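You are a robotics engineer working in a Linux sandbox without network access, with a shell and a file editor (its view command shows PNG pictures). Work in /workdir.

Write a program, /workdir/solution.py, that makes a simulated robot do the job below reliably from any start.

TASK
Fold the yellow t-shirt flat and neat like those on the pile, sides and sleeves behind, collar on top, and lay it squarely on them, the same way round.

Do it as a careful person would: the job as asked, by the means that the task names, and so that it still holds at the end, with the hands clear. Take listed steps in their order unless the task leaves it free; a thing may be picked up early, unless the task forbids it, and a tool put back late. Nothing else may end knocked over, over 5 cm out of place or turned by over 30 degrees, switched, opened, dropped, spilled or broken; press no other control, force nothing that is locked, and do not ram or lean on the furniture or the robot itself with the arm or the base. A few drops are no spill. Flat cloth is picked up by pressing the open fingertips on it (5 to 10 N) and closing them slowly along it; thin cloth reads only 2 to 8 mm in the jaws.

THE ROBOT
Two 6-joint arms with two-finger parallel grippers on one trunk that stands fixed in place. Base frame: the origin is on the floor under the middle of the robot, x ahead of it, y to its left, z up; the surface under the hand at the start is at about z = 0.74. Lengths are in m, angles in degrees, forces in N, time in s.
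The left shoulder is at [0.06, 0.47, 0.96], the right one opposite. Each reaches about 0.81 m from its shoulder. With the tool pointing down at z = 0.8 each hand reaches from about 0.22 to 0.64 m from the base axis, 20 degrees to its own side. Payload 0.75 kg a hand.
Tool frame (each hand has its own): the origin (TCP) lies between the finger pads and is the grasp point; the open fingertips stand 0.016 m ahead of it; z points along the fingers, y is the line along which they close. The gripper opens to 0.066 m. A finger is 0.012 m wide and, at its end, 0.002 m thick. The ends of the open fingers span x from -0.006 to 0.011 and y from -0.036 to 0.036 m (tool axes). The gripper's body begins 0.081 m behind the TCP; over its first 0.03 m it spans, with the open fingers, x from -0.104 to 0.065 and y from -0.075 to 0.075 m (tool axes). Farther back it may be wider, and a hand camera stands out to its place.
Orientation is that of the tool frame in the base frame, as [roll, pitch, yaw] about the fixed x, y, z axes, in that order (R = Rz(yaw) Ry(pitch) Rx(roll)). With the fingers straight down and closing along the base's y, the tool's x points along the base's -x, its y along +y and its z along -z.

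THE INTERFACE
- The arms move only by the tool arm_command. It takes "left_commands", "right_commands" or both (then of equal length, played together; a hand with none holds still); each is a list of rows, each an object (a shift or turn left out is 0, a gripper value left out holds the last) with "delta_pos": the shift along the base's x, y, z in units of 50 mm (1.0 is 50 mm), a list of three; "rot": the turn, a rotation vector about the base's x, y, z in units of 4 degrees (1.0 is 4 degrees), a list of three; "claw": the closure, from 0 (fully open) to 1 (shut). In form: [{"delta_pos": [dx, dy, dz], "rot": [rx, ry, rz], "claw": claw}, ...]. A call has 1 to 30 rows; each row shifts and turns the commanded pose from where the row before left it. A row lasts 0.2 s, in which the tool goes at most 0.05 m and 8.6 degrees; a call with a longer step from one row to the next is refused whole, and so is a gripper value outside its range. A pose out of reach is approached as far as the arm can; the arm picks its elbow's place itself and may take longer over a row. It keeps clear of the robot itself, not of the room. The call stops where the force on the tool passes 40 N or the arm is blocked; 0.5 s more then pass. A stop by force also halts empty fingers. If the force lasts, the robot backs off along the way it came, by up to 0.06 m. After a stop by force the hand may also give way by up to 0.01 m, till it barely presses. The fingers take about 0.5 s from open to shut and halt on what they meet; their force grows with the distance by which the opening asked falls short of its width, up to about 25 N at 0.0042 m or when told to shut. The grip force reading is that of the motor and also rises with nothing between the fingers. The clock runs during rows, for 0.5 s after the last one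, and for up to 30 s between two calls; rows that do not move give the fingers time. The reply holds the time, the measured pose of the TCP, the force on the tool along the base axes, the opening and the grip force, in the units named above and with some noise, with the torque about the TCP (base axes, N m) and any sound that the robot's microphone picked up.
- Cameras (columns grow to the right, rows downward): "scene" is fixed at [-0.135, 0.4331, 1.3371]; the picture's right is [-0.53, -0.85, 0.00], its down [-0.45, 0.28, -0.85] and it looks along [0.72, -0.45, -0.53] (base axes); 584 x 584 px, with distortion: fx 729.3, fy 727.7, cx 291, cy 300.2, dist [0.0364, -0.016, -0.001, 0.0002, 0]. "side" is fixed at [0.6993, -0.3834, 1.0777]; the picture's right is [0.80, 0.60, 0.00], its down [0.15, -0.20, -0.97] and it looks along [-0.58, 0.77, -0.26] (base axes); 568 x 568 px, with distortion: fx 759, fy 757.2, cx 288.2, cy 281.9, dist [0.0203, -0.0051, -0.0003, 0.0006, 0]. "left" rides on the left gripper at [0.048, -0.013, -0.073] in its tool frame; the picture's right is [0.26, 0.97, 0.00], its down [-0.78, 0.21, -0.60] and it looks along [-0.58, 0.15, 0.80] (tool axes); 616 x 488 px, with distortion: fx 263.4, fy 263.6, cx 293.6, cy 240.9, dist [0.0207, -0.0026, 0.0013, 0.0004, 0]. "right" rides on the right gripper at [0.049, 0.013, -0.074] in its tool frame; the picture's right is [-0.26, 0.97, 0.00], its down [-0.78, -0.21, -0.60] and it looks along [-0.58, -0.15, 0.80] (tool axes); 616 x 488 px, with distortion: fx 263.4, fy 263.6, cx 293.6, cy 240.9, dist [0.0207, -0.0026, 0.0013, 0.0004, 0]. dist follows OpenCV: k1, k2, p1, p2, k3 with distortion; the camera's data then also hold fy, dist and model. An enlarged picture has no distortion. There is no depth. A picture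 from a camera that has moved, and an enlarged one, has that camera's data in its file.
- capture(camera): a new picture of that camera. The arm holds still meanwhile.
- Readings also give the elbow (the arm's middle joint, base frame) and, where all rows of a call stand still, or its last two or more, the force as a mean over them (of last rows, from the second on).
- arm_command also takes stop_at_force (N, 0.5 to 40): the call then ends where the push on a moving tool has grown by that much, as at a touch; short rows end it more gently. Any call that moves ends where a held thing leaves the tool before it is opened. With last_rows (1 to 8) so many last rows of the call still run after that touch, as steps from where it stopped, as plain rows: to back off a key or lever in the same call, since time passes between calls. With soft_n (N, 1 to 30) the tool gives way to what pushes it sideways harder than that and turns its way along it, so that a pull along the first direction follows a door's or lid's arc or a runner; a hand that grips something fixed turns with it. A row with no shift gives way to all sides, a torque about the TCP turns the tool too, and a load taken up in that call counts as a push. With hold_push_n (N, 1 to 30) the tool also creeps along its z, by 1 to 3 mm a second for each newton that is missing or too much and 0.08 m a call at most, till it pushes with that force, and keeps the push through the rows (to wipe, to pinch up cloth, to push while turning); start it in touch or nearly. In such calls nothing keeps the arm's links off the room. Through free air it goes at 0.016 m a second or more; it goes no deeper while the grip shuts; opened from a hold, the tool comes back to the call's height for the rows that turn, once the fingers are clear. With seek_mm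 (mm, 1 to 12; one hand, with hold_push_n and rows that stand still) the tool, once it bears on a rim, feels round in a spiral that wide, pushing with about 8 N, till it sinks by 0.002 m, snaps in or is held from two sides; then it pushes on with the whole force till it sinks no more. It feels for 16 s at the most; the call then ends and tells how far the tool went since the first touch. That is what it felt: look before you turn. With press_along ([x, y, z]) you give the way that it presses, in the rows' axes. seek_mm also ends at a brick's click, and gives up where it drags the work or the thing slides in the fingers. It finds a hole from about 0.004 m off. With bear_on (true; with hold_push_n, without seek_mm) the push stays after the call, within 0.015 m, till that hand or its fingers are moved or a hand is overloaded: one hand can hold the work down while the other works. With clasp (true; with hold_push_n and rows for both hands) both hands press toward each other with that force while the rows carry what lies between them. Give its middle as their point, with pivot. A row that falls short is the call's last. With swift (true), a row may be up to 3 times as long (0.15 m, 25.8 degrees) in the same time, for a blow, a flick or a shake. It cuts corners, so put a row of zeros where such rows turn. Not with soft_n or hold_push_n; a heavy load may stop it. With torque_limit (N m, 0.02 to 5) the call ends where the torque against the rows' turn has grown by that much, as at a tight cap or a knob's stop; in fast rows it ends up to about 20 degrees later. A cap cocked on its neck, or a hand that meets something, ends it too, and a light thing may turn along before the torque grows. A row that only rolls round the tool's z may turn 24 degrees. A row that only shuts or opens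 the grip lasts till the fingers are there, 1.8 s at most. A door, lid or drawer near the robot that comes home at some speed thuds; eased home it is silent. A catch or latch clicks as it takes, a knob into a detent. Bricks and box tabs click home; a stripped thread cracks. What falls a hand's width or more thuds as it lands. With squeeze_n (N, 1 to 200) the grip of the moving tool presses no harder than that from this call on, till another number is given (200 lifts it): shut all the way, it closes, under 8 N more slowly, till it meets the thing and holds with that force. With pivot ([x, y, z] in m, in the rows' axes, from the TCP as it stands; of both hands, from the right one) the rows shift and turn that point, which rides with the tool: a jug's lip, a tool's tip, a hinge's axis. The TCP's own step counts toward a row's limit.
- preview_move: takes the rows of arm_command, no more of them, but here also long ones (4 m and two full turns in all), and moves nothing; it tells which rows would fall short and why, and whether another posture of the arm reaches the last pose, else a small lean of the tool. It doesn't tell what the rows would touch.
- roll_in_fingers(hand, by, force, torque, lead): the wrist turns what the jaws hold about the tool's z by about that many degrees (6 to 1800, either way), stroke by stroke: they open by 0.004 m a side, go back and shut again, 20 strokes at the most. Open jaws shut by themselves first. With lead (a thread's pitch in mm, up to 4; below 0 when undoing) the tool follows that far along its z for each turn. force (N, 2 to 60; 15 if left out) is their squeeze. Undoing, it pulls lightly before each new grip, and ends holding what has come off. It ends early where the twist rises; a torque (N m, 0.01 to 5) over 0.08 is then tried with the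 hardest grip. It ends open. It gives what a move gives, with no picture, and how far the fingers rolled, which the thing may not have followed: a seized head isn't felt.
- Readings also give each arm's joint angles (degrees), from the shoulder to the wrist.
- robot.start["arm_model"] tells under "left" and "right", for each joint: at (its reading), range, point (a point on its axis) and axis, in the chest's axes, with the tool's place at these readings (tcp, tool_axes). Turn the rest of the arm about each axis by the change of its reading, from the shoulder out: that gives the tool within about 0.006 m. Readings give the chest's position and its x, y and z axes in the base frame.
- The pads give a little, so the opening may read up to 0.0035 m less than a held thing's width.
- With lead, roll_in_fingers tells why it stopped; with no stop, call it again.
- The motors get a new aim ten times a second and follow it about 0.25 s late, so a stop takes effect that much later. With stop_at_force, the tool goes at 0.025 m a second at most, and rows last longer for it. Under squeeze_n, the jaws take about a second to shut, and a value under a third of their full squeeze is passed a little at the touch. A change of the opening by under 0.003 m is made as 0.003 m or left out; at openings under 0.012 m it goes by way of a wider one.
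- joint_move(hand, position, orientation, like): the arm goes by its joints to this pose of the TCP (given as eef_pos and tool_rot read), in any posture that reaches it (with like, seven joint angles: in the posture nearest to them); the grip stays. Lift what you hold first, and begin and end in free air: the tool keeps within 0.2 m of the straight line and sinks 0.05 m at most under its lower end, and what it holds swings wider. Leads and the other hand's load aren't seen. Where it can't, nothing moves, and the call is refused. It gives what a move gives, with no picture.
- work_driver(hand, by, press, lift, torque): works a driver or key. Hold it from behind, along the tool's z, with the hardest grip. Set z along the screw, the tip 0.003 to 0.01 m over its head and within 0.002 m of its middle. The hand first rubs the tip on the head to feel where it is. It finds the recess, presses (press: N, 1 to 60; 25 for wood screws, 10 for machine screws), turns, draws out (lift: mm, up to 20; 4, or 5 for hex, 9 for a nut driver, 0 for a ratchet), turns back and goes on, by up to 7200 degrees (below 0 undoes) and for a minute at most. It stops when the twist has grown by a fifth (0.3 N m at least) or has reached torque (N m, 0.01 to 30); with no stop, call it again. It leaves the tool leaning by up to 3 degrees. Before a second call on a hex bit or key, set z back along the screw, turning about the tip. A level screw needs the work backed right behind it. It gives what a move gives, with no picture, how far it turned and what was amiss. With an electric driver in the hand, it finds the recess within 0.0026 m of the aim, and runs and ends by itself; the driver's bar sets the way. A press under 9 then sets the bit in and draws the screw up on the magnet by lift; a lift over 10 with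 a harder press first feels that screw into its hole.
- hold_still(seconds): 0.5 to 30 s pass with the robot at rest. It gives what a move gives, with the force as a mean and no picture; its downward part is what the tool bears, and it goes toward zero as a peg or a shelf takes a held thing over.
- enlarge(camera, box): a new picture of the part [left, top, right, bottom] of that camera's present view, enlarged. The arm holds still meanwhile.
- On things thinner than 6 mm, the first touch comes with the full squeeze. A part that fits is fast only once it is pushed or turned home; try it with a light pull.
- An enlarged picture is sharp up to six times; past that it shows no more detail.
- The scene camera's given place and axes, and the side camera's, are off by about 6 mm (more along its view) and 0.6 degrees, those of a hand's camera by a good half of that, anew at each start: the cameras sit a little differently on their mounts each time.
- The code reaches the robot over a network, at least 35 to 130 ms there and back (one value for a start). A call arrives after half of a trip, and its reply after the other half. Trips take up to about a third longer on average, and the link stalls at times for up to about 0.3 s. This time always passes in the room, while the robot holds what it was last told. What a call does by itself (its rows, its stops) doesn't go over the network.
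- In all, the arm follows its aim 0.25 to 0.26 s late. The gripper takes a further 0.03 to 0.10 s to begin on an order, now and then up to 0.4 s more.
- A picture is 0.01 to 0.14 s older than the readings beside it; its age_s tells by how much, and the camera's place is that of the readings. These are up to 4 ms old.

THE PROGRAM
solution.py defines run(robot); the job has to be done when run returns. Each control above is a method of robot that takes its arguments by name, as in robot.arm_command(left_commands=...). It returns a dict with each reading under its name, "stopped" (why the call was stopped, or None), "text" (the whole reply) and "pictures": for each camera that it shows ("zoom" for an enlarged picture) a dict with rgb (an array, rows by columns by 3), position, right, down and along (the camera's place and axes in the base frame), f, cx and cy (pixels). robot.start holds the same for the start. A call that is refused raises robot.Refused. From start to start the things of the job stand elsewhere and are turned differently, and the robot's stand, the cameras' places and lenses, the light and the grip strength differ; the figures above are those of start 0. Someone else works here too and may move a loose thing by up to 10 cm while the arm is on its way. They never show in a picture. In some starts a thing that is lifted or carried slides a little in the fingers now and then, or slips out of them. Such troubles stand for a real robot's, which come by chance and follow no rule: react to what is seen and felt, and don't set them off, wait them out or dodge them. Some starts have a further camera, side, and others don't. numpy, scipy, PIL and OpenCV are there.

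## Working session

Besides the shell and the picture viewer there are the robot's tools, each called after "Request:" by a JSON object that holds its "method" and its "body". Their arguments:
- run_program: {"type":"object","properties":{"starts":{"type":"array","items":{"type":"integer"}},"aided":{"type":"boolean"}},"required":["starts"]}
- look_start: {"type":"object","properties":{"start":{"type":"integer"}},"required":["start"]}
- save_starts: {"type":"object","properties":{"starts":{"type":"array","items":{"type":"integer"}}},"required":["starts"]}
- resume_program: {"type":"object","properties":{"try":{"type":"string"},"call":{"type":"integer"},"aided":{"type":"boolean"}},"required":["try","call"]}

Start 0 reads:
t: 0.0
left_eef_pos: [0.4126, 0.3277, 0.9909]
left_tool_rot: [179.8, -0.8, 179.9]
left_wrist_force: [-0.5, 0.2, -0.6]
left_torque: [0.0, 0.0, 0.02]
left_grip_width: 0.0661
left_finger_force: 0.1
left_joint angles: [21.9, 5.8, 0.0, 96.1, 0.1, 79.0, 21.8]
left_elbow: [0.1431, 0.4371, 1.2522]
right_eef_pos: [0.2833, -0.0539, 1.0455]
right_tool_rot: [-179.3, -0.4, -179.7]
right_wrist_force: [0.3, -0.2, 0.1]
right_torque: [-0.02, -0.02, -0.02]
right_grip_width: 0.0661
right_finger_force: 0.1
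right_joint angles: [61.8, 24.2, 0.0, 59.0, 0.1, 97.7, 61.4]
right_elbow: [0.1439, -0.314, 1.209]
chest position: [-0.0, -0.0001, 0.96]
chest axes: [[1.0, 0.0, 0.0], [0.0, 1.0, 0.0], [0.0, 0.0, 1.0]]
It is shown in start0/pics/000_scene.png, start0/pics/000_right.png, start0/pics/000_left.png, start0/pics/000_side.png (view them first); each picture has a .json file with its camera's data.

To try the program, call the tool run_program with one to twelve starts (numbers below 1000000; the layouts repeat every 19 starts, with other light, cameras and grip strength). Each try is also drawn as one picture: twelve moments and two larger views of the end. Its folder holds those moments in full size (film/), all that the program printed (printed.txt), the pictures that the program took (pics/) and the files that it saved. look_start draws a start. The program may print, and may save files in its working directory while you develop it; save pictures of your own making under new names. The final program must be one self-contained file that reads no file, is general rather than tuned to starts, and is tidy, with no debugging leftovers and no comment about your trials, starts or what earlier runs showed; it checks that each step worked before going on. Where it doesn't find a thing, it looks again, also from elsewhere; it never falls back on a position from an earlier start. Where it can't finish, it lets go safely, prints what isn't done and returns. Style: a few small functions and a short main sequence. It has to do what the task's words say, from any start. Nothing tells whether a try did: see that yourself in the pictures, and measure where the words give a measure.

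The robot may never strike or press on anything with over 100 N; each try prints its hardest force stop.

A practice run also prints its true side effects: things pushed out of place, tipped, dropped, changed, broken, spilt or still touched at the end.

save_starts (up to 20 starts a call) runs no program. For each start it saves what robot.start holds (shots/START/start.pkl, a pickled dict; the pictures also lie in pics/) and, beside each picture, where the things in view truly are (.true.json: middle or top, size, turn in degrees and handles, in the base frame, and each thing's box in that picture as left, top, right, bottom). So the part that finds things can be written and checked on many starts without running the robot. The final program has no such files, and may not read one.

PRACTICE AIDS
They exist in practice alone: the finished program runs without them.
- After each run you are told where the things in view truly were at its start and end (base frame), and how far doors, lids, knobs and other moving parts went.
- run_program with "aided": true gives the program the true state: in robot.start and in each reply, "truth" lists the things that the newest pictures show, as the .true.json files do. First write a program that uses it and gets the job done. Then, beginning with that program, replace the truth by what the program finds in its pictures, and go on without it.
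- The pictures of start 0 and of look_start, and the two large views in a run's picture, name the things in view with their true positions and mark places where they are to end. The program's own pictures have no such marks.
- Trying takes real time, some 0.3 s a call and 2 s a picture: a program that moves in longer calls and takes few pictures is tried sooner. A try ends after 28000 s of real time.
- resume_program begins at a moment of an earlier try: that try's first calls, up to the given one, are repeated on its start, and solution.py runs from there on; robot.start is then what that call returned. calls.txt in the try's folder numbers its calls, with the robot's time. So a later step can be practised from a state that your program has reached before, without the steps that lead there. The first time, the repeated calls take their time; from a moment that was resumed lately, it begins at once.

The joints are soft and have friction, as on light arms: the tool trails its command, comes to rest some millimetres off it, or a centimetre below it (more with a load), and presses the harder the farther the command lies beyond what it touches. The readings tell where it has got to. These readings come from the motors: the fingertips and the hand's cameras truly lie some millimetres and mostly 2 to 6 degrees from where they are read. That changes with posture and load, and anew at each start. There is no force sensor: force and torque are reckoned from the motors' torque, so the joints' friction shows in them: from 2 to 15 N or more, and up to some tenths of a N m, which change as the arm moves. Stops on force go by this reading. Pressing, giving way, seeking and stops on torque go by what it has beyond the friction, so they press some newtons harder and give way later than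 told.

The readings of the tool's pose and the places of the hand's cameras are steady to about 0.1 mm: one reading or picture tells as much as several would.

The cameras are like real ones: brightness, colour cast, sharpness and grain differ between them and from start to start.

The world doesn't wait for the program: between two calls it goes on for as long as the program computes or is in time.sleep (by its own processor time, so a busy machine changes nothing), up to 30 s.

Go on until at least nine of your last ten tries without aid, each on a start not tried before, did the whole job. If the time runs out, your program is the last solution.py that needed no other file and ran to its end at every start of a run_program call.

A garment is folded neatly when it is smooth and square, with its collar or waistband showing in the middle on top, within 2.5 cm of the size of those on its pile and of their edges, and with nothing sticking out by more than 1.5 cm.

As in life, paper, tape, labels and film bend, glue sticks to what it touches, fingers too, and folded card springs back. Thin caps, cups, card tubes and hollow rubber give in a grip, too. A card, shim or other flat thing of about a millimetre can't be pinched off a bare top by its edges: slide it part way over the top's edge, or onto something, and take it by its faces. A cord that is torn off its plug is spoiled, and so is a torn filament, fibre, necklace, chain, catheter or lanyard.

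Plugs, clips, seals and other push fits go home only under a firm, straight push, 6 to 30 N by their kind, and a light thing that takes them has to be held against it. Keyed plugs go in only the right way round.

```bash
cd /workdir; ls -laR . | head -50; cat start0/pics/*.json; nproc; free -g; python3 -c "import cv2, scipy, numpy; print(cv2.__version__, scipy.__version__, numpy.__version__)"; pip list 2>/dev/null
```

```text
.:
total 16
drwxr-xr-x  4 agent agent 4096 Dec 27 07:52 .
drwxr-xr-x 22 root  root  4096 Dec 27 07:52 ..
drwxr-xr-x  2 agent agent 4096 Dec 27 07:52 pics
drwxr-xr-x  3 agent agent 4096 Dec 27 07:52 start0

./pics:
total 8
drwxr-xr-x 2 agent agent 4096 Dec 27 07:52 .
drwxr-xr-x 4 agent agent 4096 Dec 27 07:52 ..

./start0:
total 12
drwxr-xr-x 3 agent agent 4096 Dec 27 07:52 .
drwxr-xr-x 4 agent agent 4096 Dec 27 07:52 ..
drwxr-xr-x 2 agent agent 4096 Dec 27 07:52 pics

./start0/pics:
total 1520
drwxr-xr-x 2 agent agent   4096 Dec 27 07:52 .
drwxr-xr-x 3 agent agent   4096 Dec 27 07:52 ..
-rw-r--r-- 1 agent agent    275 Jan  1  1970 000_left.json
-rw-r--r-- 1 agent agent 406868 Jan  1  1970 000_left.png
-rw-r--r-- 1 agent agent    278 Jan  1  1970 000_right.json
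-rw-r--r-- 1 agent agent 331653 Jan  1  1970 000_right.png
-rw-r--r-- 1 agent agent    276 Jan  1  1970 000_scene.json
-rw-r--r-- 1 agent agent 411726 Jan  1  1970 000_scene.png
-rw-r--r-- 1 agent agent    276 Jan  1  1970 000_side.json
-rw-r--r-- 1 agent agent 376353 Jan  1  1970 000_side.png
{"position": [0.3655, 0.3152, 1.0641], "right": [-0.2548, 0.9669, 0.0078], "down": [0.7845, 0.202, 0.5862], "along": [0.5653, 0.1555, -0.8101], "f": 263.4, "cx": 293.6, "cy": 240.9, "fy": 263.6, "dist": [0.0207, -0.0026, 0.0013, 0.0004, 0], "model": "radial", "age_s": 0.047}{"position": [0.2352, -0.0398, 1.1197], "right": [0.251, 0.9679, -0.0132], "down": [0.7811, -0.1944, 0.5933], "along": [0.5716, -0.1593, -0.8049], "f": 263.4, "cx": 293.6, "cy": 240.9, "fy": 263.6, "dist": [0.0207, -0.0026, 0.0013, 0.0004, 0], "model": "radial", "age_s": 0.045}{"position": [-0.135, 0.4331, 1.3371], "right": [-0.5301, -0.8479, 0.0], "down": [-0.4463, 0.2791, -0.8502], "along": [0.7209, -0.4507, -0.5264], "f": 729.3, "cx": 291.0, "cy": 300.2, "fy": 727.7, "dist": [0.0364, -0.016, -0.001, 0.0002, 0], "model": "radial", "age_s": 0.039}{"position": [0.6993, -0.3834, 1.0777], "right": [0.7985, 0.6021, 0.0], "down": [0.1536, -0.2037, -0.9669], "along": [-0.5821, 0.772, -0.2551], "f": 759.0, "cx": 288.2, "cy": 281.9, "fy": 757.2, "dist": [0.0203, -0.0051, -0.0003, 0.0006, 0], "model": "radial", "age_s": 0.038}2
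               total        used        free      shared  buff/cache   available
Mem:               3           0           3           0           0           3
Swap:              0           0           0
4.12.0 1.16.1 2.3.5
```

View /workdir/start0/pics/000_scene.png

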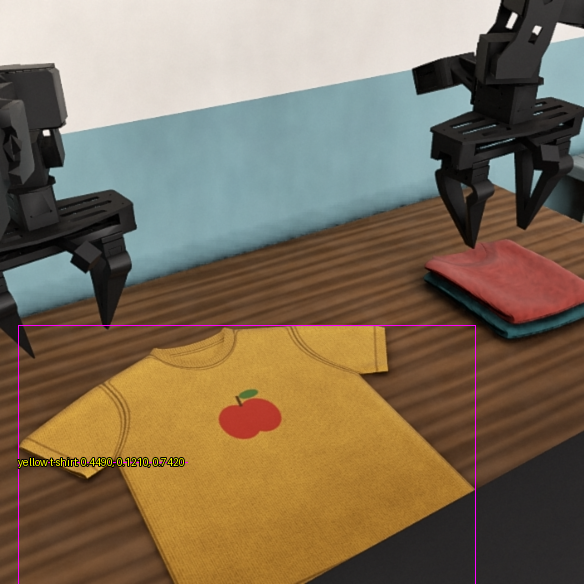

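View /workdir/start0/pics/000_right.png

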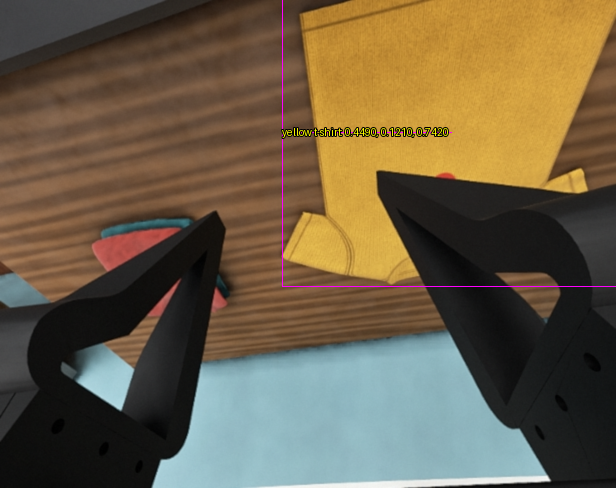

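View /workdir/start0/pics/000_left.png

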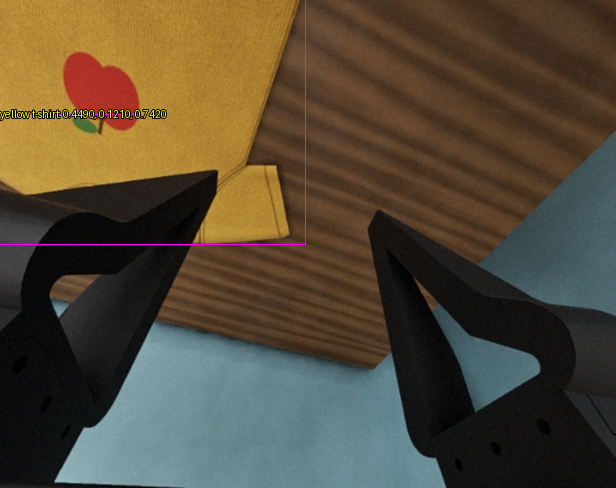

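View /workdir/start0/pics/000_side.png

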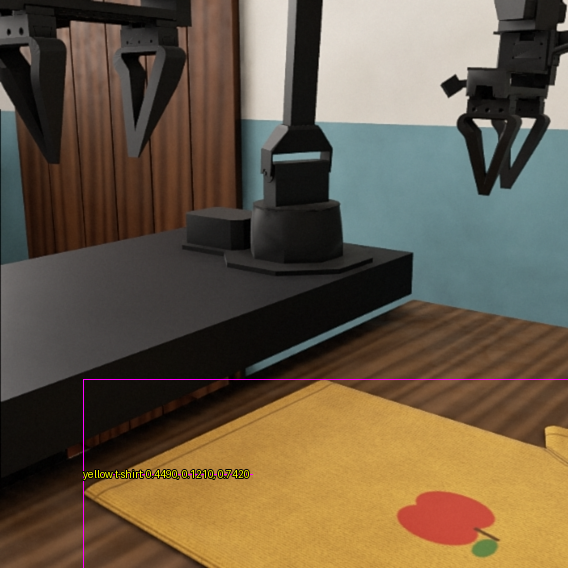

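Request:
{"method": "save_starts", "body": {"starts": [0,1,2,3,4,5,6,7,8,9,10,11,12,13,14,15,16,17,18]}}

```text
shots/0: start.pkl, pics/000_scene.true.json, pics/000_right.true.json, pics/000_left.true.json, pics/000_side.true.json
shots/1: start.pkl, pics/000_scene.true.json, pics/000_right.true.json, pics/000_left.true.json, pics/000_side.true.json
shots/2: start.pkl, pics/000_scene.true.json, pics/000_right.true.json, pics/000_left.true.json, pics/000_side.true.json
shots/3: start.pkl, pics/000_scene.true.json, pics/000_right.true.json, pics/000_left.true.json, pics/000_side.true.json
shots/4: start.pkl, pics/000_scene.true.json, pics/000_right.true.json, pics/000_left.true.json, pics/000_side.true.json
shots/5: start.pkl, pics/000_scene.true.json, pics/000_right.true.json, pics/000_left.true.json, pics/000_side.true.json
shots/6: start.pkl, pics/000_scene.true.json, pics/000_right.true.json, pics/000_left.true.json, pics/000_side.true.json
shots/7: start.pkl, pics/000_scene.true.json, pics/000_right.true.json, pics/000_left.true.json, pics/000_side.true.json
shots/8: start.pkl, pics/000_scene.true.json, pics/000_right.true.json, pics/000_left.true.json, pics/000_side.true.json
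shots/9: start.pkl, pics/000_scene.true.json, pics/000_right.true.json, pics/000_left.true.json, pics/000_side.true.json
shots/10: start.pkl, pics/000_scene.true.json, pics/000_right.true.json, pics/000_left.true.json, pics/000_side.true.json
shots/11: start.pkl, pics/000_scene.true.json, pics/000_right.true.json, pics/000_left.true.json, pics/000_side.true.json
shots/12: start.pkl, pics/000_scene.true.json, pics/000_right.true.json, pics/000_left.true.json, pics/000_side.true.json
shots/13: start.pkl, pics/000_scene.true.json, pics/000_right.true.json, pics/000_left.true.json, pics/000_side.true.json
shots/14: start.pkl, pics/000_scene.true.json, pics/000_right.true.json, pics/000_left.true.json, pics/000_side.true.json
shots/15: start.pkl, pics/000_scene.true.json, pics/000_right.true.json, pics/000_left.true.json, pics/000_side.true.json
shots/16: start.pkl, pics/000_scene.true.json, pics/000_right.true.json, pics/000_left.true.json, pics/000_side.true.json
shots/17: start.pkl, pics/000_scene.true.json, pics/000_right.true.json, pics/000_left.true.json, pics/000_side.true.json
shots/18: start.pkl, pics/000_scene.true.json, pics/000_right.true.json, pics/000_left.true.json, pics/000_side.true.json
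```

Request:
{"method": "look_start", "body": {"start": 1}}

```text
t: 0.0
left_eef_pos: [0.3273, 0.1338, 1.0567]
left_tool_rot: [179.2, -0.5, 179.8]
left_wrist_force: [0.3, 0.0, -0.2]
left_torque: [-0.06, -0.01, 0.0]
left_grip_width: 0.066
left_finger_force: 0.0
left_joint angles: [51.5, 14.6, 0.0, 71.3, 0.0, 95.0, 51.3]
left_elbow: [0.143, 0.3651, 1.235]
right_eef_pos: [0.3944, -0.1331, 0.9695]
right_tool_rot: [-179.3, -0.6, -179.8]
right_wrist_force: [-0.2, -0.1, 0.2]
right_torque: [0.03, -0.01, -0.01]
right_grip_width: 0.066
right_finger_force: 0.1
right_joint angles: [45.2, 24.9, 0.0, 72.3, 0.0, 83.7, 45.0]
right_elbow: [0.1872, -0.3422, 1.2069]
chest position: [-0.0001, 0.0, 0.96]
chest axes: [[1.0, -0.0004, 0.0], [0.0004, 1.0, 0.0], [0.0, 0.0, 1.0]]
pictures: runs/002_start1/pics/000_scene.png, runs/002_start1/pics/000_right.png, runs/002_start1/pics/000_left.png, runs/002_start1/pics/000_side.png
```

```bash
cd /workdir; for i in 0 1 2; do cat shots/$i/pics/*scene.true.json; echo; done; python3 -c "
import pickle, pprint
s=pickle.load(open('shots/0/start.pkl','rb'))
for k,v in s.items():
    if k=='pictures':
        for c,p in v.items(): print(c,{a:(b if a!='rgb' else b.shape) for a,b in p.items()})
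    else: print(k, v)
"
python3 - <<'E'
import pickle, numpy as np, cv2
ims=[]
for i in range(19):
    s=pickle.load(open(f'/workdir/shots/{i}/start.pkl','rb'))
    im=cv2.resize(s['pictures']['scene']['rgb'],(400,400)).copy()
    cv2.putText(im,str(i),(5,25),0,1,(255,0,0),2)
    ims.append(im)
    print(i,list(s['pictures']),s['pictures']['scene']['position'],s['pictures']['scene']['along'],s['pictures']['scene']['f'],s['pictures']['scene']['rgb'].shape)
ims.append(ims[0]*0)
M=np.vstack([np.hstack(ims[r*5:r*5+5]) for r in range(4)])
cv2.imwrite('/workdir/pics/all_scene.png',M[:,:,::-1])
E
```

```text
{"time_s": 0.0, "things": [{"name": "yellow t-shirt", "centre": [0.449, 0.121, 0.742], "corners": [[0.547, -0.139, 0.743], [0.58, 0.365, 0.743], [0.229, 0.302, 0.742], [0.207, -0.03, 0.742]], "top_z": 0.748, "own_corners": [[0.229, 0.302, 0.742], [0.207, -0.03, 0.742], [0.547, -0.139, 0.743], [0.58, 0.365, 0.743]], "lies_open": 1.0, "neck": [0.652, 0.107, 0.742], "box": [18, 325, 475, 603]}]}
{"time_s": 0.0, "things": [{"name": "yellow t-shirt", "centre": [0.471, 0.036, 0.742], "corners": [[0.487, -0.241, 0.743], [0.669, 0.23, 0.743], [0.315, 0.274, 0.742], [0.195, -0.036, 0.742]], "top_z": 0.749, "own_corners": [[0.315, 0.274, 0.742], [0.195, -0.036, 0.742], [0.487, -0.241, 0.743], [0.669, 0.23, 0.743]], "lies_open": 1.0, "neck": [0.66, -0.038, 0.742], "box": [179, 228, 495, 574]}, {"name": "folded red t-shirt", "centre": [0.488, -0.464, 0.771], "size": [0.189, 0.229, 0.021], "yaw": -95.0, "tilt": 0, "foot_top_z": [0.761, 0.782]}, {"name": "folded teal t-shirt", "centre": [0.486, -0.466, 0.75], "size": [0.189, 0.229, 0.021], "yaw": -98.0, "tilt": 0, "foot_top_z": [0.738, 0.762]}]}
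{"time_s": 0.0, "things": [{"name": "yellow t-shirt", "centre": [0.457, -0.081, 0.742], "corners": [[0.532, -0.348, 0.743], [0.609, 0.151, 0.743], [0.254, 0.119, 0.742], [0.203, -0.21, 0.742]], "top_z": 0.749, "own_corners": [[0.254, 0.119, 0.742], [0.203, -0.21, 0.742], [0.532, -0.348, 0.743], [0.609, 0.151, 0.743]], "lies_open": 1.0, "neck": [0.658, -0.112, 0.742], "box": [-13, 322, 360, 603]}, {"name": "folded red t-shirt", "centre": [0.335, -0.563, 0.771], "size": [0.189, 0.229, 0.021], "yaw": -84.0, "tilt": 0, "foot_top_z": [0.761, 0.782], "box": [160, 189, 315, 259]}, {"name": "folded teal t-shirt", "centre": [0.335, -0.556, 0.75], "size": [0.189, 0.229, 0.021], "yaw": -86.0, "tilt": 0, "foot_top_z": [0.738, 0.762], "box": [165, 225, 328, 273]}]}
stopped None
text t: 0.0
left_eef_pos: [0.4126, 0.3277, 0.9909]
left_tool_rot: [179.8, -0.8, 179.9]
left_wrist_force: [-0.5, 0.2, -0.6]
left_torque: [0.0, 0.0, 0.02]
left_grip_width: 0.0661
left_finger_force: 0.1
left_joint angles: [21.9, 5.8, 0.0, 96.1, 0.1, 79.0, 21.8]
left_elbow: [0.1431, 0.4371, 1.2522]
right_eef_pos: [0.2833, -0.0539, 1.0455]
right_tool_rot: [-179.3, -0.4, -179.7]
right_wrist_force: [0.3, -0.2, 0.1]
right_torque: [-0.02, -0.02, -0.02]
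right_grip_width: 0.0661
right_finger_force: 0.1
right_joint angles: [61.8, 24.2, 0.0, 59.0, 0.1, 97.7, 61.4]
right_elbow: [0.1439, -0.314, 1.209]
chest position: [-0.0, -0.0001, 0.96]
chest axes: [[1.0, 0.0, 0.0], [0.0, 1.0, 0.0], [0.0, 0.0, 1.0]]
t 0.0
left_eef_pos [0.4126, 0.3277, 0.9909]
left_tool_rot [179.8, -0.8, 179.9]
left_wrist_force [-0.5, 0.2, -0.6]
left_torque [0.0, 0.0, 0.02]
left_grip_width 0.0661
left_finger_force 0.1
left_joint angles [21.9, 5.8, 0.0, 96.1, 0.1, 79.0, 21.8]
left_elbow [0.1431, 0.4371, 1.2522]
right_eef_pos [0.2833, -0.0539, 1.0455]
right_tool_rot [-179.3, -0.4, -179.7]
right_wrist_force [0.3, -0.2, 0.1]
right_torque [-0.02, -0.02, -0.02]
right_grip_width 0.0661
right_finger_force 0.1
right_joint angles [61.8, 24.2, 0.0, 59.0, 0.1, 97.7, 61.4]
right_elbow [0.1439, -0.314, 1.209]
chest position [-0.0, -0.0001, 0.96]
chest axes [[1.0, 0.0, 0.0], [0.0, 1.0, 0.0], [0.0, 0.0, 1.0]]
scene {'position': array([-0.135 ,  0.4331,  1.3371]), 'right': array([-0.5301, -0.8479,  0.    ]), 'down': array([-0.4463,  0.2791, -0.8502]), 'along': array([ 0.7209, -0.4507, -0.5264]), 'f': 729.3, 'cx': 291.0, 'cy': 300.2, 'fy': 727.7, 'dist': array([ 0.0364, -0.016 , -0.001 ,  0.0002,  0.    ]), 'model': 'radial', 'age_s': 0.039, 'rgb': (584, 584, 3)}
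right {'position': array([ 0.2352, -0.0398,  1.1197]), 'right': array([ 0.251 ,  0.9679, -0.0132]), 'down': array([ 0.7811, -0.1944,  0.5933]), 'along': array([ 0.5716, -0.1593, -0.8049]), 'f': 263.4, 'cx': 293.6, 'cy': 240.9, 'fy': 263.6, 'dist': array([ 0.0207, -0.0026,  0.0013,  0.0004,  0.    ]), 'model': 'radial', 'age_s': 0.045, 'rgb': (488, 616, 3)}
left {'position': array([0.3655, 0.3152, 1.0641]), 'right': array([-0.2548,  0.9669,  0.0078]), 'down': array([0.7845, 0.202 , 0.5862]), 'along': array([ 0.5653,  0.1555, -0.8101]), 'f': 263.4, 'cx': 293.6, 'cy': 240.9, 'fy': 263.6, 'dist': array([ 0.0207, -0.0026,  0.0013,  0.0004,  0.    ]), 'model': 'radial', 'age_s': 0.047, 'rgb': (488, 616, 3)}
side {'position': array([ 0.6993, -0.3834,  1.0777]), 'right': array([0.7985, 0.6021, 0.    ]), 'down': array([ 0.1536, -0.2037, -0.9669]), 'along': array([-0.5821,  0.772 , -0.2551]), 'f': 759.0, 'cx': 288.2, 'cy': 281.9, 'fy': 757.2, 'dist': array([ 0.0203, -0.0051, -0.0003,  0.0006,  0.    ]), 'model': 'radial', 'age_s': 0.038, 'rgb': (568, 568, 3)}
arm_model {'left': {'at': [21.91, 5.8, 0.0, 96.09, 0.12, 79.01, 21.76], 'range': [[-175.0, 175.0], [-104.0, 70.0], [0.0, 0.0], [2.0, 178.0], [-175.0, 175.0], [-105.0, 126.0], [-175.0, 175.0]], 'point': [[0.06, 0.47, -0.0481], [0.06, 0.47, 0.0], [0.06, 0.47, 0.0], [0.1431, 0.4366, 0.2924], [0.3247, 0.3635, 0.2512], [0.4155, 0.327, 0.2306], [0.4138, 0.3274, 0.1259]], 'axis': [[0.0, 0.0, -1.0], [0.3732, 0.9277, 0.0], [0.0, 0.0, 0.0], [0.3732, 0.9277, 0.0], [-0.9078, 0.3652, 0.2061], [0.3728, 0.9279, -0.0021], [0.0154, -0.004, 0.9999]], 'slides': [False, False, False, False, False, False, False], 'tcp': [0.4125, 0.3278, 0.0309], 'tool_axes': [[-0.9999, 0.0015, 0.0146], [0.0015, 1.0, 0.0039], [-0.0146, 0.004, -0.9999]]}, 'right':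 {'at': [61.76, 24.19, 0.0, 58.97, 0.08, 97.68, 61.45], 'range': [[-175.0, 175.0], [-104.0, 70.0], [0.0, 0.0], [2.0, 178.0], [-175.0, 175.0], [-105.0, 126.0], [-175.0, 175.0]], 'point': [[0.06, -0.47, -0.048], [0.06, -0.47, 0.0], [0.06, -0.47, 0.0], [0.1439, -0.3138, 0.2492], [0.2378, -0.1389, 0.2731], [0.2848, -0.0514, 0.285], [0.2839, -0.0527, 0.1803]], 'axis': [[0.0, 0.0, 1.0], [-0.881, 0.4731, 0.0], [0.0, 0.0, 0.0], [-0.881, 0.4731, 0.0], [0.4697, 0.8747, 0.1191], [-0.8811, 0.473, 0.0014], [-0.0082, -0.0123, -0.9999]], 'slides': [False, False, False, False, False, False, False], 'tcp': [0.2832, -0.0539, 0.0853], 'tool_axes': [[-1.0, -0.0049, 0.0074], [-0.005, 0.9999, -0.0123], [-0.0074, -0.0123, -0.9999]]}}
0 ['scene', 'right', 'left', 'side'] [-0.135   0.4331  1.3371] [ 0.7209 -0.4507 -0.5264] 729.3 (584, 584, 3)
1 ['scene', 'right', 'left', 'side'] [ 0.1042 -0.3463  1.4633] [ 0.3384  0.5822 -0.7393] 796.0 (584, 584, 3)
2 ['scene', 'right', 'left', 'side'] [0.2947 0.4364 1.2624] [-0.016  -0.8528 -0.522 ] 796.0 (584, 584, 3)
3 ['scene', 'right', 'left', 'side'] [0.6258 0.3327 1.4309] [-0.4555 -0.4581 -0.7633] 796.0 (584, 584, 3)
4 ['scene', 'right', 'left', 'side'] [ 0.7454 -0.1687  1.3593] [-0.6269  0.3657 -0.688 ] 796.0 (584, 584, 3)
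5 ['scene', 'right', 'left', 'side'] [0.6977 0.0147 1.4696] [-0.5757 -0.0503 -0.8161] 796.0 (584, 584, 3)
6 ['scene', 'right', 'left', 'side'] [0.2965 0.5096 1.3278] [-0.0236 -0.8014 -0.5976] 796.0 (584, 584, 3)
7 ['scene', 'right', 'left', 'side'] [-0.2021  0.4811  1.7397] [ 0.5613 -0.3874 -0.7314] 796.0 (584, 584, 3)
8 ['scene', 'right', 'left', 'side'] [ 0.6992 -0.0519  1.4634] [-0.5483  0.2213 -0.8064] 796.0 (584, 584, 3)
9 ['scene', 'right', 'left', 'side'] [-0.0728  0.4492  1.2414] [ 0.5499 -0.721  -0.4217] 796.0 (584, 584, 3)
10 ['scene', 'right', 'left', 'side'] [0.745  0.2563 1.3626] [-0.6591 -0.3057 -0.6871] 781.9 (584, 584, 3)
11 ['scene', 'right', 'left', 'side'] [0.7503 0.1874 1.4537] [-0.5893 -0.1055 -0.801 ] 783.2 (584, 584, 3)
12 ['scene', 'right', 'left', 'side'] [0.647  0.498  1.2732] [-0.4996 -0.7028 -0.5065] 796.0 (584, 584, 3)
13 ['scene', 'right', 'left', 'side'] [0.7684 0.1279 1.3836] [-0.6179 -0.328  -0.7146] 735.2 (584, 584, 3)
14 ['scene', 'right', 'left', 'side'] [-0.0154  0.2819  1.4425] [ 0.5365 -0.4629 -0.7057] 796.0 (584, 584, 3)
15 ['scene', 'right', 'left', 'side'] [0.7239 0.2033 1.3719] [-0.586  -0.4121 -0.6977] 796.0 (584, 584, 3)
16 ['scene', 'right', 'left', 'side'] [-0.1635 -0.4678  1.2357] [ 0.7434  0.5423 -0.3915] 796.0 (584, 584, 3)
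17 ['scene', 'right', 'left', 'side'] [0.5924 0.4209 1.3531] [-0.4239 -0.6069 -0.6723] 796.0 (584, 584, 3)
18 ['scene', 'right', 'left', 'side'] [0.7862 0.1313 1.3975] [-0.6723 -0.0868 -0.7352] 796.0 (584, 584, 3)
```

View /workdir/pics/all_scene.png

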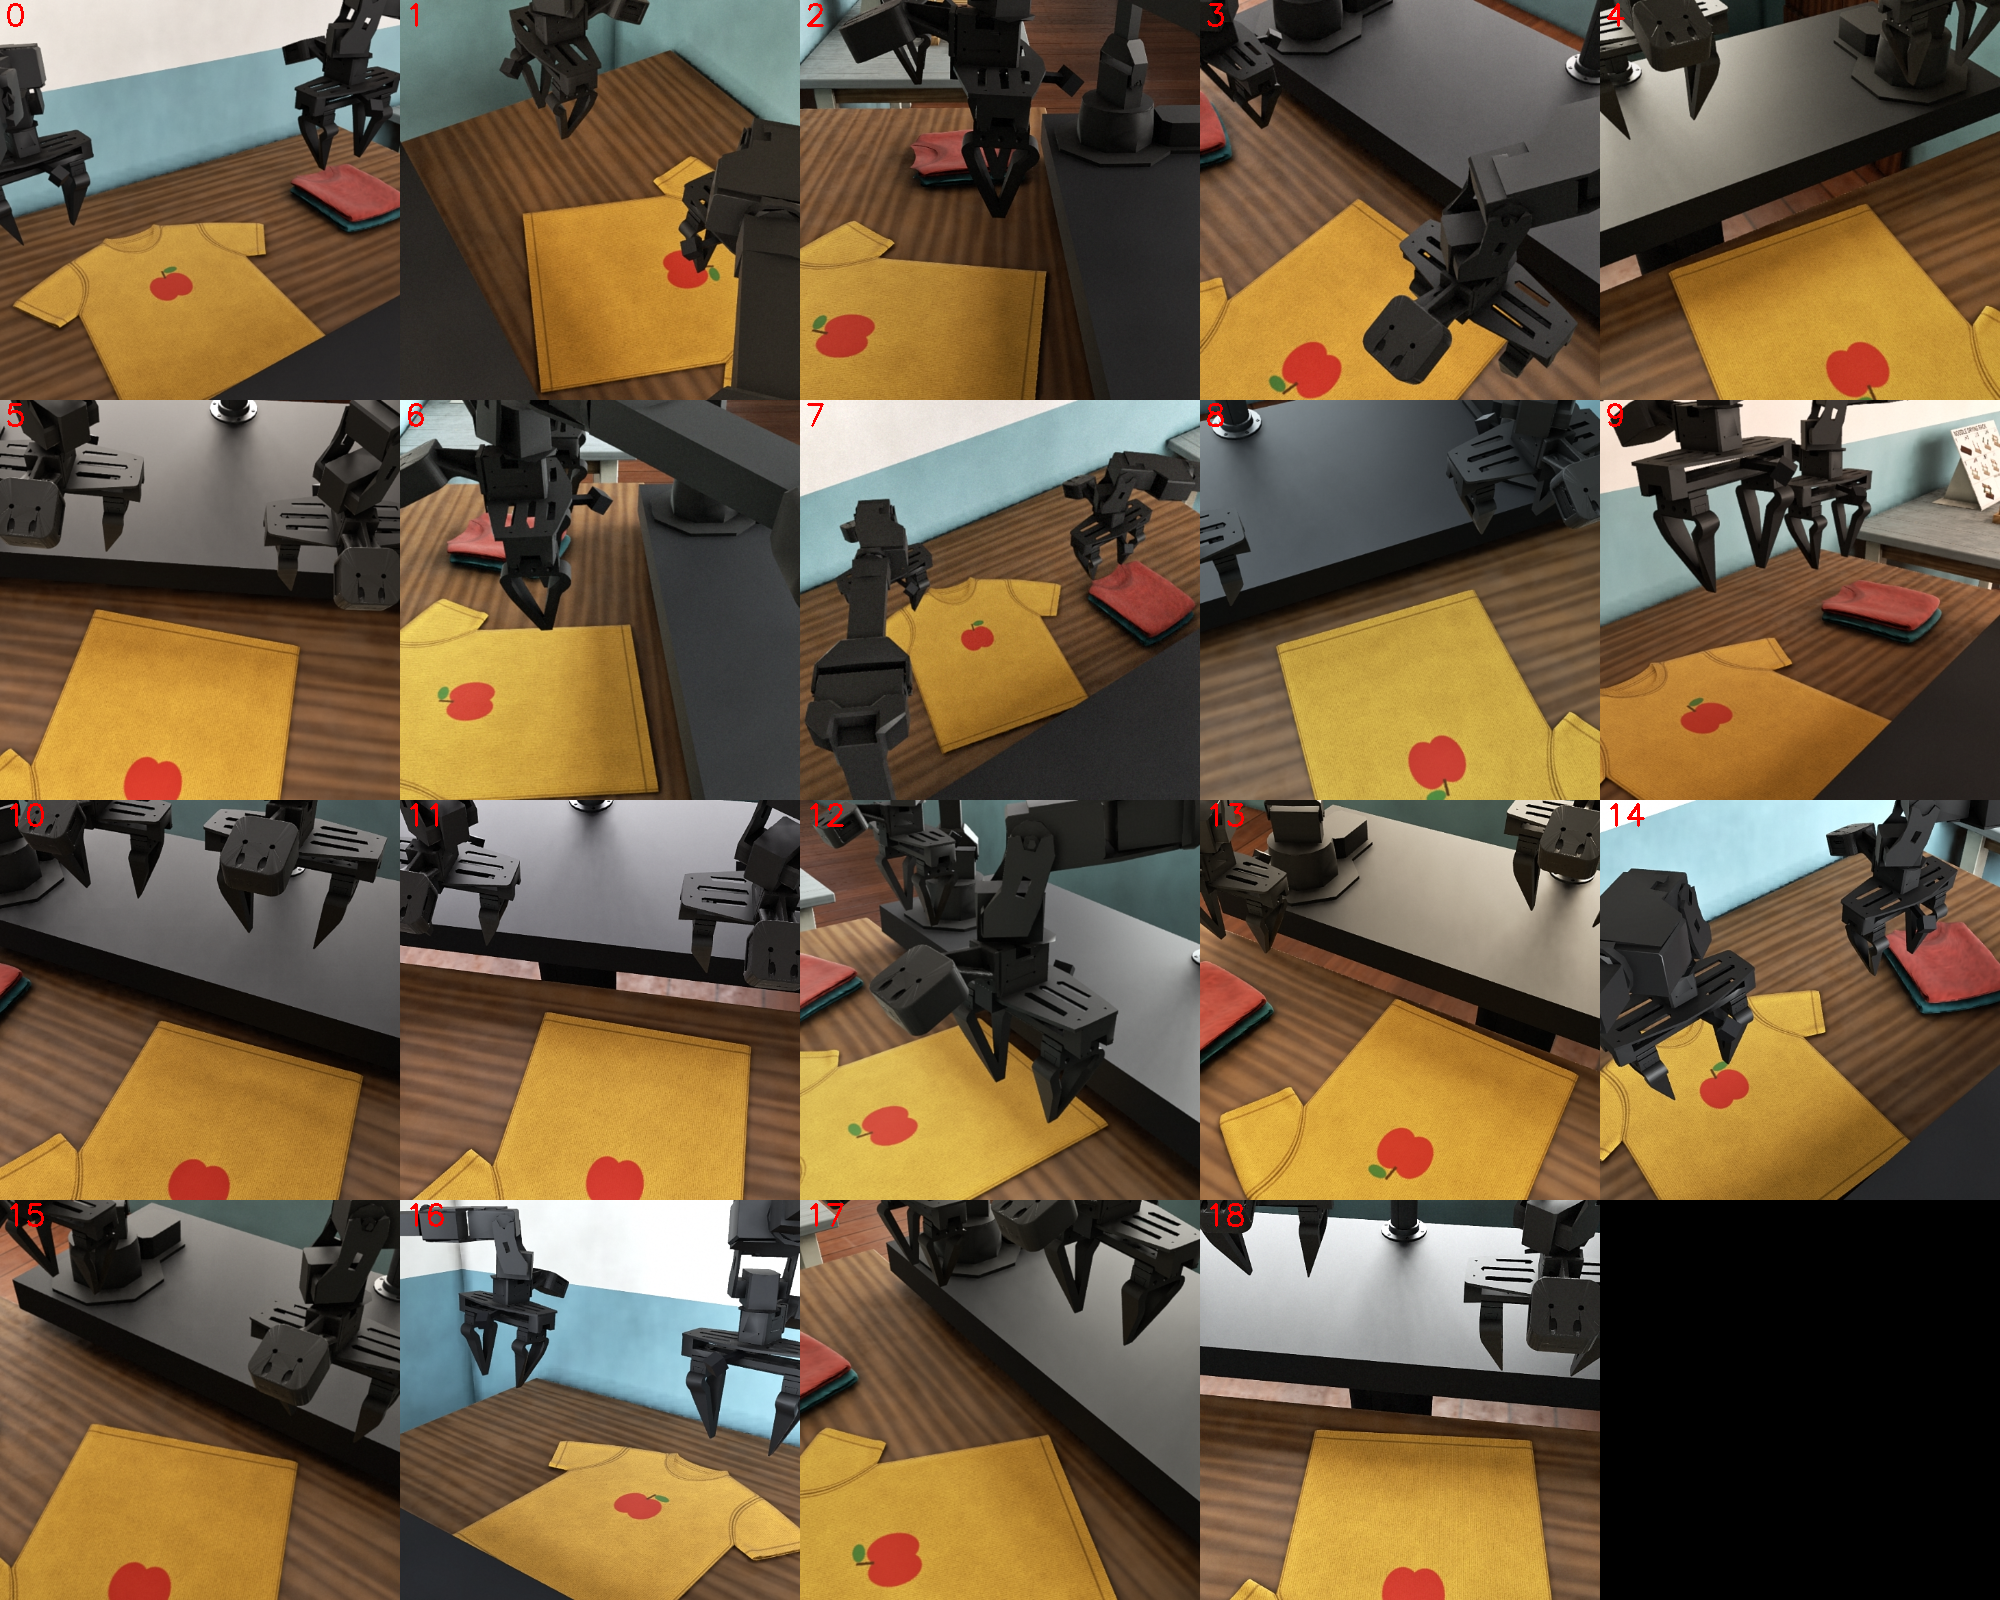

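```bash
cd /workdir; python3 - <<'E'
import json, glob, numpy as np, pickle
for i in range(19):
    T={}
    for f in glob.glob(f'shots/{i}/pics/*.true.json'):
        for t in json.load(open(f))['things']: T[t['name']]=t
    s=T['yellow t-shirt']; oc=np.array(s['own_corners'])
    hem=(oc[0]+oc[1])/2; n=np.array(s['neck'])
    d=n-hem
    print(i,'c',s['centre'][:2],'yaw %.1f'%np.degrees(np.arctan2(d[1],d[0])),'L %.3f W %.3f span %.3f'%(np.linalg.norm(d),np.linalg.norm(oc[0]-oc[1]),np.linalg.norm(oc[2]-oc[3])),'hem',oc[0][:2],oc[1][:2],'neck',n[:2], 'z',s['centre'][2])
    for k,t in T.items():
        if k!='yellow t-shirt': print('     ',k,{a:b for a,b in t.items() if a not in('name','box')})
E
python3 - <<'E'
import pickle, numpy as np, cv2
for cam in ['side','right','left']:
  ims=[]
  for i in range(19):
    s=pickle.load(open(f'/workdir/shots/{i}/start.pkl','rb'))
    im=cv2.resize(s['pictures'][cam]['rgb'],(400,400 if cam=='side' else 317)).copy()
    cv2.putText(im,str(i),(5,25),0,1,(255,0,0),2)
    ims.append(im)
  ims.append(ims[0]*0)
  M=np.vstack([np.hstack(ims[r*5:r*5+5]) for r in range(4)])
  cv2.imwrite(f'/workdir/pics/all_{cam}.png',M[:,:,::-1])
E
```

```text
0 c [0.449, 0.121] yaw -3.8 L 0.435 W 0.333 span 0.505 hem [0.229 0.302] [ 0.207 -0.03 ] neck [0.652 0.107] z 0.742
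1 c [0.471, 0.036] yaw -21.2 L 0.434 W 0.332 span 0.505 hem [0.315 0.274] [ 0.195 -0.036] neck [ 0.66  -0.038] z 0.742
      folded red t-shirt {'centre': [0.488, -0.464, 0.771], 'size': [0.189, 0.229, 0.021], 'yaw': -95.0, 'tilt': 0, 'foot_top_z': [0.761, 0.782]}
      folded teal t-shirt {'centre': [0.486, -0.466, 0.75], 'size': [0.189, 0.229, 0.021], 'yaw': -98.0, 'tilt': 0, 'foot_top_z': [0.738, 0.762]}
2 c [0.457, -0.081] yaw -8.8 L 0.435 W 0.333 span 0.505 hem [0.254 0.119] [ 0.203 -0.21 ] neck [ 0.658 -0.112] z 0.742
      folded red t-shirt {'centre': [0.335, -0.563, 0.771], 'size': [0.189, 0.229, 0.021], 'yaw': -84.0, 'tilt': 0, 'foot_top_z': [0.761, 0.782]}
      folded teal t-shirt {'centre': [0.335, -0.556, 0.75], 'size': [0.189, 0.229, 0.021], 'yaw': -86.0, 'tilt': 0, 'foot_top_z': [0.738, 0.762]}
3 c [0.473, 0.047] yaw 2.8 L 0.435 W 0.332 span 0.505 hem [0.234 0.202] [ 0.25 -0.13] neck [0.676 0.057] z 0.742
      folded red t-shirt {'centre': [0.419, -0.474, 0.771], 'size': [0.189, 0.229, 0.021], 'yaw': -108.0, 'tilt': 0, 'foot_top_z': [0.761, 0.782]}
      folded teal t-shirt {'centre': [0.417, -0.47, 0.75], 'size': [0.189, 0.229, 0.021], 'yaw': -110.0, 'tilt': 0, 'foot_top_z': [0.738, 0.762]}
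4 c [0.452, 0.077] yaw -4.4 L 0.434 W 0.333 span 0.505 hem [0.234 0.26 ] [ 0.209 -0.072] neck [0.654 0.061] z 0.742
5 c [0.461, -0.064] yaw -7.4 L 0.434 W 0.333 span 0.504 hem [0.253 0.131] [ 0.21  -0.199] neck [ 0.662 -0.09 ] z 0.742
6 c [0.447, -0.054] yaw 1.8 L 0.434 W 0.333 span 0.505 hem [0.211 0.105] [ 0.221 -0.228] neck [ 0.65  -0.048] z 0.742
7 c [0.467, 0.076] yaw -12.7 L 0.435 W 0.333 span 0.505 hem [0.277 0.289] [ 0.205 -0.036] neck [0.665 0.031] z 0.742
      folded red t-shirt {'centre': [0.358, -0.32, 0.771], 'size': [0.189, 0.229, 0.021], 'yaw': -85.0, 'tilt': 0, 'foot_top_z': [0.761, 0.782]}
      folded teal t-shirt {'centre': [0.358, -0.315, 0.75], 'size': [0.189, 0.229, 0.021], 'yaw': -88.0, 'tilt': 0, 'foot_top_z': [0.738, 0.762]}
8 c [0.465, 0.096] yaw -2.8 L 0.435 W 0.332 span 0.505 hem [0.242 0.273] [ 0.226 -0.059] neck [0.668 0.086] z 0.742
      folded red t-shirt {'centre': [0.384, -0.378, 0.771], 'size': [0.189, 0.229, 0.021], 'yaw': -58.0, 'tilt': 0, 'foot_top_z': [0.761, 0.782]}
      folded teal t-shirt {'centre': [0.379, -0.379, 0.75], 'size': [0.189, 0.229, 0.021], 'yaw': -61.0, 'tilt': 0, 'foot_top_z': [0.738, 0.762]}
9 c [0.438, -0.007] yaw -0.2 L 0.435 W 0.333 span 0.505 hem [0.207 0.16 ] [ 0.206 -0.173] neck [ 0.641 -0.008] z 0.742
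      folded red t-shirt {'centre': [0.435, -0.484, 0.771], 'size': [0.189, 0.229, 0.021], 'yaw': -84.0, 'tilt': 0, 'foot_top_z': [0.761, 0.782]}
      folded teal t-shirt {'centre': [0.436, -0.477, 0.75], 'size': [0.189, 0.229, 0.021], 'yaw': -86.0, 'tilt': 0, 'foot_top_z': [0.738, 0.762]}
10 c [0.424, 0.115] yaw 4.1 L 0.435 W 0.333 span 0.504 hem [0.181 0.265] [ 0.205 -0.067] neck [0.627 0.13 ] z 0.742
      folded red t-shirt {'centre': [0.33, -0.399, 0.771], 'size': [0.189, 0.229, 0.021], 'yaw': -86.0, 'tilt': 0, 'foot_top_z': [0.761, 0.782]}
      folded teal t-shirt {'centre': [0.331, -0.394, 0.75], 'size': [0.189, 0.229, 0.021], 'yaw': -89.0, 'tilt': 0, 'foot_top_z': [0.738, 0.762]}
11 c [0.497, 0.162] yaw -2.4 L 0.434 W 0.332 span 0.504 hem [0.273 0.337] [0.259 0.005] neck [0.7   0.153] z 0.742
      folded red t-shirt {'centre': [0.43, -0.306, 0.771], 'size': [0.189, 0.229, 0.021], 'yaw': -72.0, 'tilt': 0, 'foot_top_z': [0.761, 0.782]}
      folded teal t-shirt {'centre': [0.428, -0.3, 0.75], 'size': [0.189, 0.229, 0.021], 'yaw': -75.0, 'tilt': 0, 'foot_top_z': [0.738, 0.762]}
12 c [0.414, -0.043] yaw -1.1 L 0.435 W 0.333 span 0.505 hem [0.186 0.128] [ 0.179 -0.205] neck [ 0.617 -0.047] z 0.742
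      folded red t-shirt {'centre': [0.433, -0.473, 0.771], 'size': [0.189, 0.229, 0.021], 'yaw': -66.0, 'tilt': 0, 'foot_top_z': [0.761, 0.782]}
      folded teal t-shirt {'centre': [0.43, -0.472, 0.75], 'size': [0.189, 0.229, 0.021], 'yaw': -68.0, 'tilt': 0, 'foot_top_z': [0.738, 0.762]}
13 c [0.442, -0.027] yaw -2.2 L 0.435 W 0.333 span 0.504 hem [0.217 0.148] [ 0.204 -0.185] neck [ 0.645 -0.035] z 0.742
      folded red t-shirt {'centre': [0.425, -0.459, 0.771], 'size': [0.189, 0.229, 0.021], 'yaw': -99.0, 'tilt': 0, 'foot_top_z': [0.761, 0.782]}
      folded teal t-shirt {'centre': [0.423, -0.46, 0.75], 'size': [0.189, 0.229, 0.021], 'yaw': -102.0, 'tilt': 0, 'foot_top_z': [0.738, 0.762]}
14 c [0.443, 0.045] yaw -3.6 L 0.434 W 0.333 span 0.505 hem [0.223 0.226] [ 0.202 -0.106] neck [0.646 0.033] z 0.742
      folded red t-shirt {'centre': [0.423, -0.443, 0.771], 'size': [0.189, 0.229, 0.021], 'yaw': -114.0, 'tilt': 0, 'foot_top_z': [0.761, 0.782]}
      folded teal t-shirt {'centre': [0.421, -0.434, 0.75], 'size': [0.189, 0.229, 0.021], 'yaw': -117.0, 'tilt': 0, 'foot_top_z': [0.738, 0.762]}
15 c [0.47, -0.056] yaw 21.0 L 0.434 W 0.333 span 0.506 hem [0.194 0.017] [ 0.313 -0.294] neck [0.659 0.017] z 0.742
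      folded red t-shirt {'centre': [0.5, -0.512, 0.771], 'size': [0.189, 0.229, 0.021], 'yaw': -97.0, 'tilt': 0, 'foot_top_z': [0.761, 0.782]}
      folded teal t-shirt {'centre': [0.498, -0.514, 0.75], 'size': [0.189, 0.229, 0.021], 'yaw': -99.0, 'tilt': 0, 'foot_top_z': [0.738, 0.762]}
16 c [0.464, -0.076] yaw -4.9 L 0.434 W 0.333 span 0.505 hem [0.248 0.11 ] [ 0.219 -0.222] neck [ 0.666 -0.093] z 0.742
      folded red t-shirt {'centre': [0.445, -0.492, 0.771], 'size': [0.189, 0.229, 0.021], 'yaw': -79.0, 'tilt': 0, 'foot_top_z': [0.761, 0.782]}
      folded teal t-shirt {'centre': [0.445, -0.482, 0.75], 'size': [0.189, 0.229, 0.021], 'yaw': -81.0, 'tilt': 0, 'foot_top_z': [0.738, 0.762]}
17 c [0.469, 0.026] yaw -22.1 L 0.435 W 0.333 span 0.504 hem [0.316 0.268] [ 0.192 -0.041] neck [ 0.657 -0.05 ] z 0.742
      folded red t-shirt {'centre': [0.502, -0.394, 0.771], 'size': [0.189, 0.229, 0.021], 'yaw': -76.0, 'tilt': 0, 'foot_top_z': [0.761, 0.782]}
      folded teal t-shirt {'centre': [0.501, -0.385, 0.75], 'size': [0.189, 0.229, 0.021], 'yaw': -79.0, 'tilt': 0, 'foot_top_z': [0.738, 0.762]}
18 c [0.468, 0.099] yaw 3.6 L 0.434 W 0.333 span 0.504 hem [0.227 0.251] [ 0.248 -0.081] neck [0.671 0.112] z 0.742
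```

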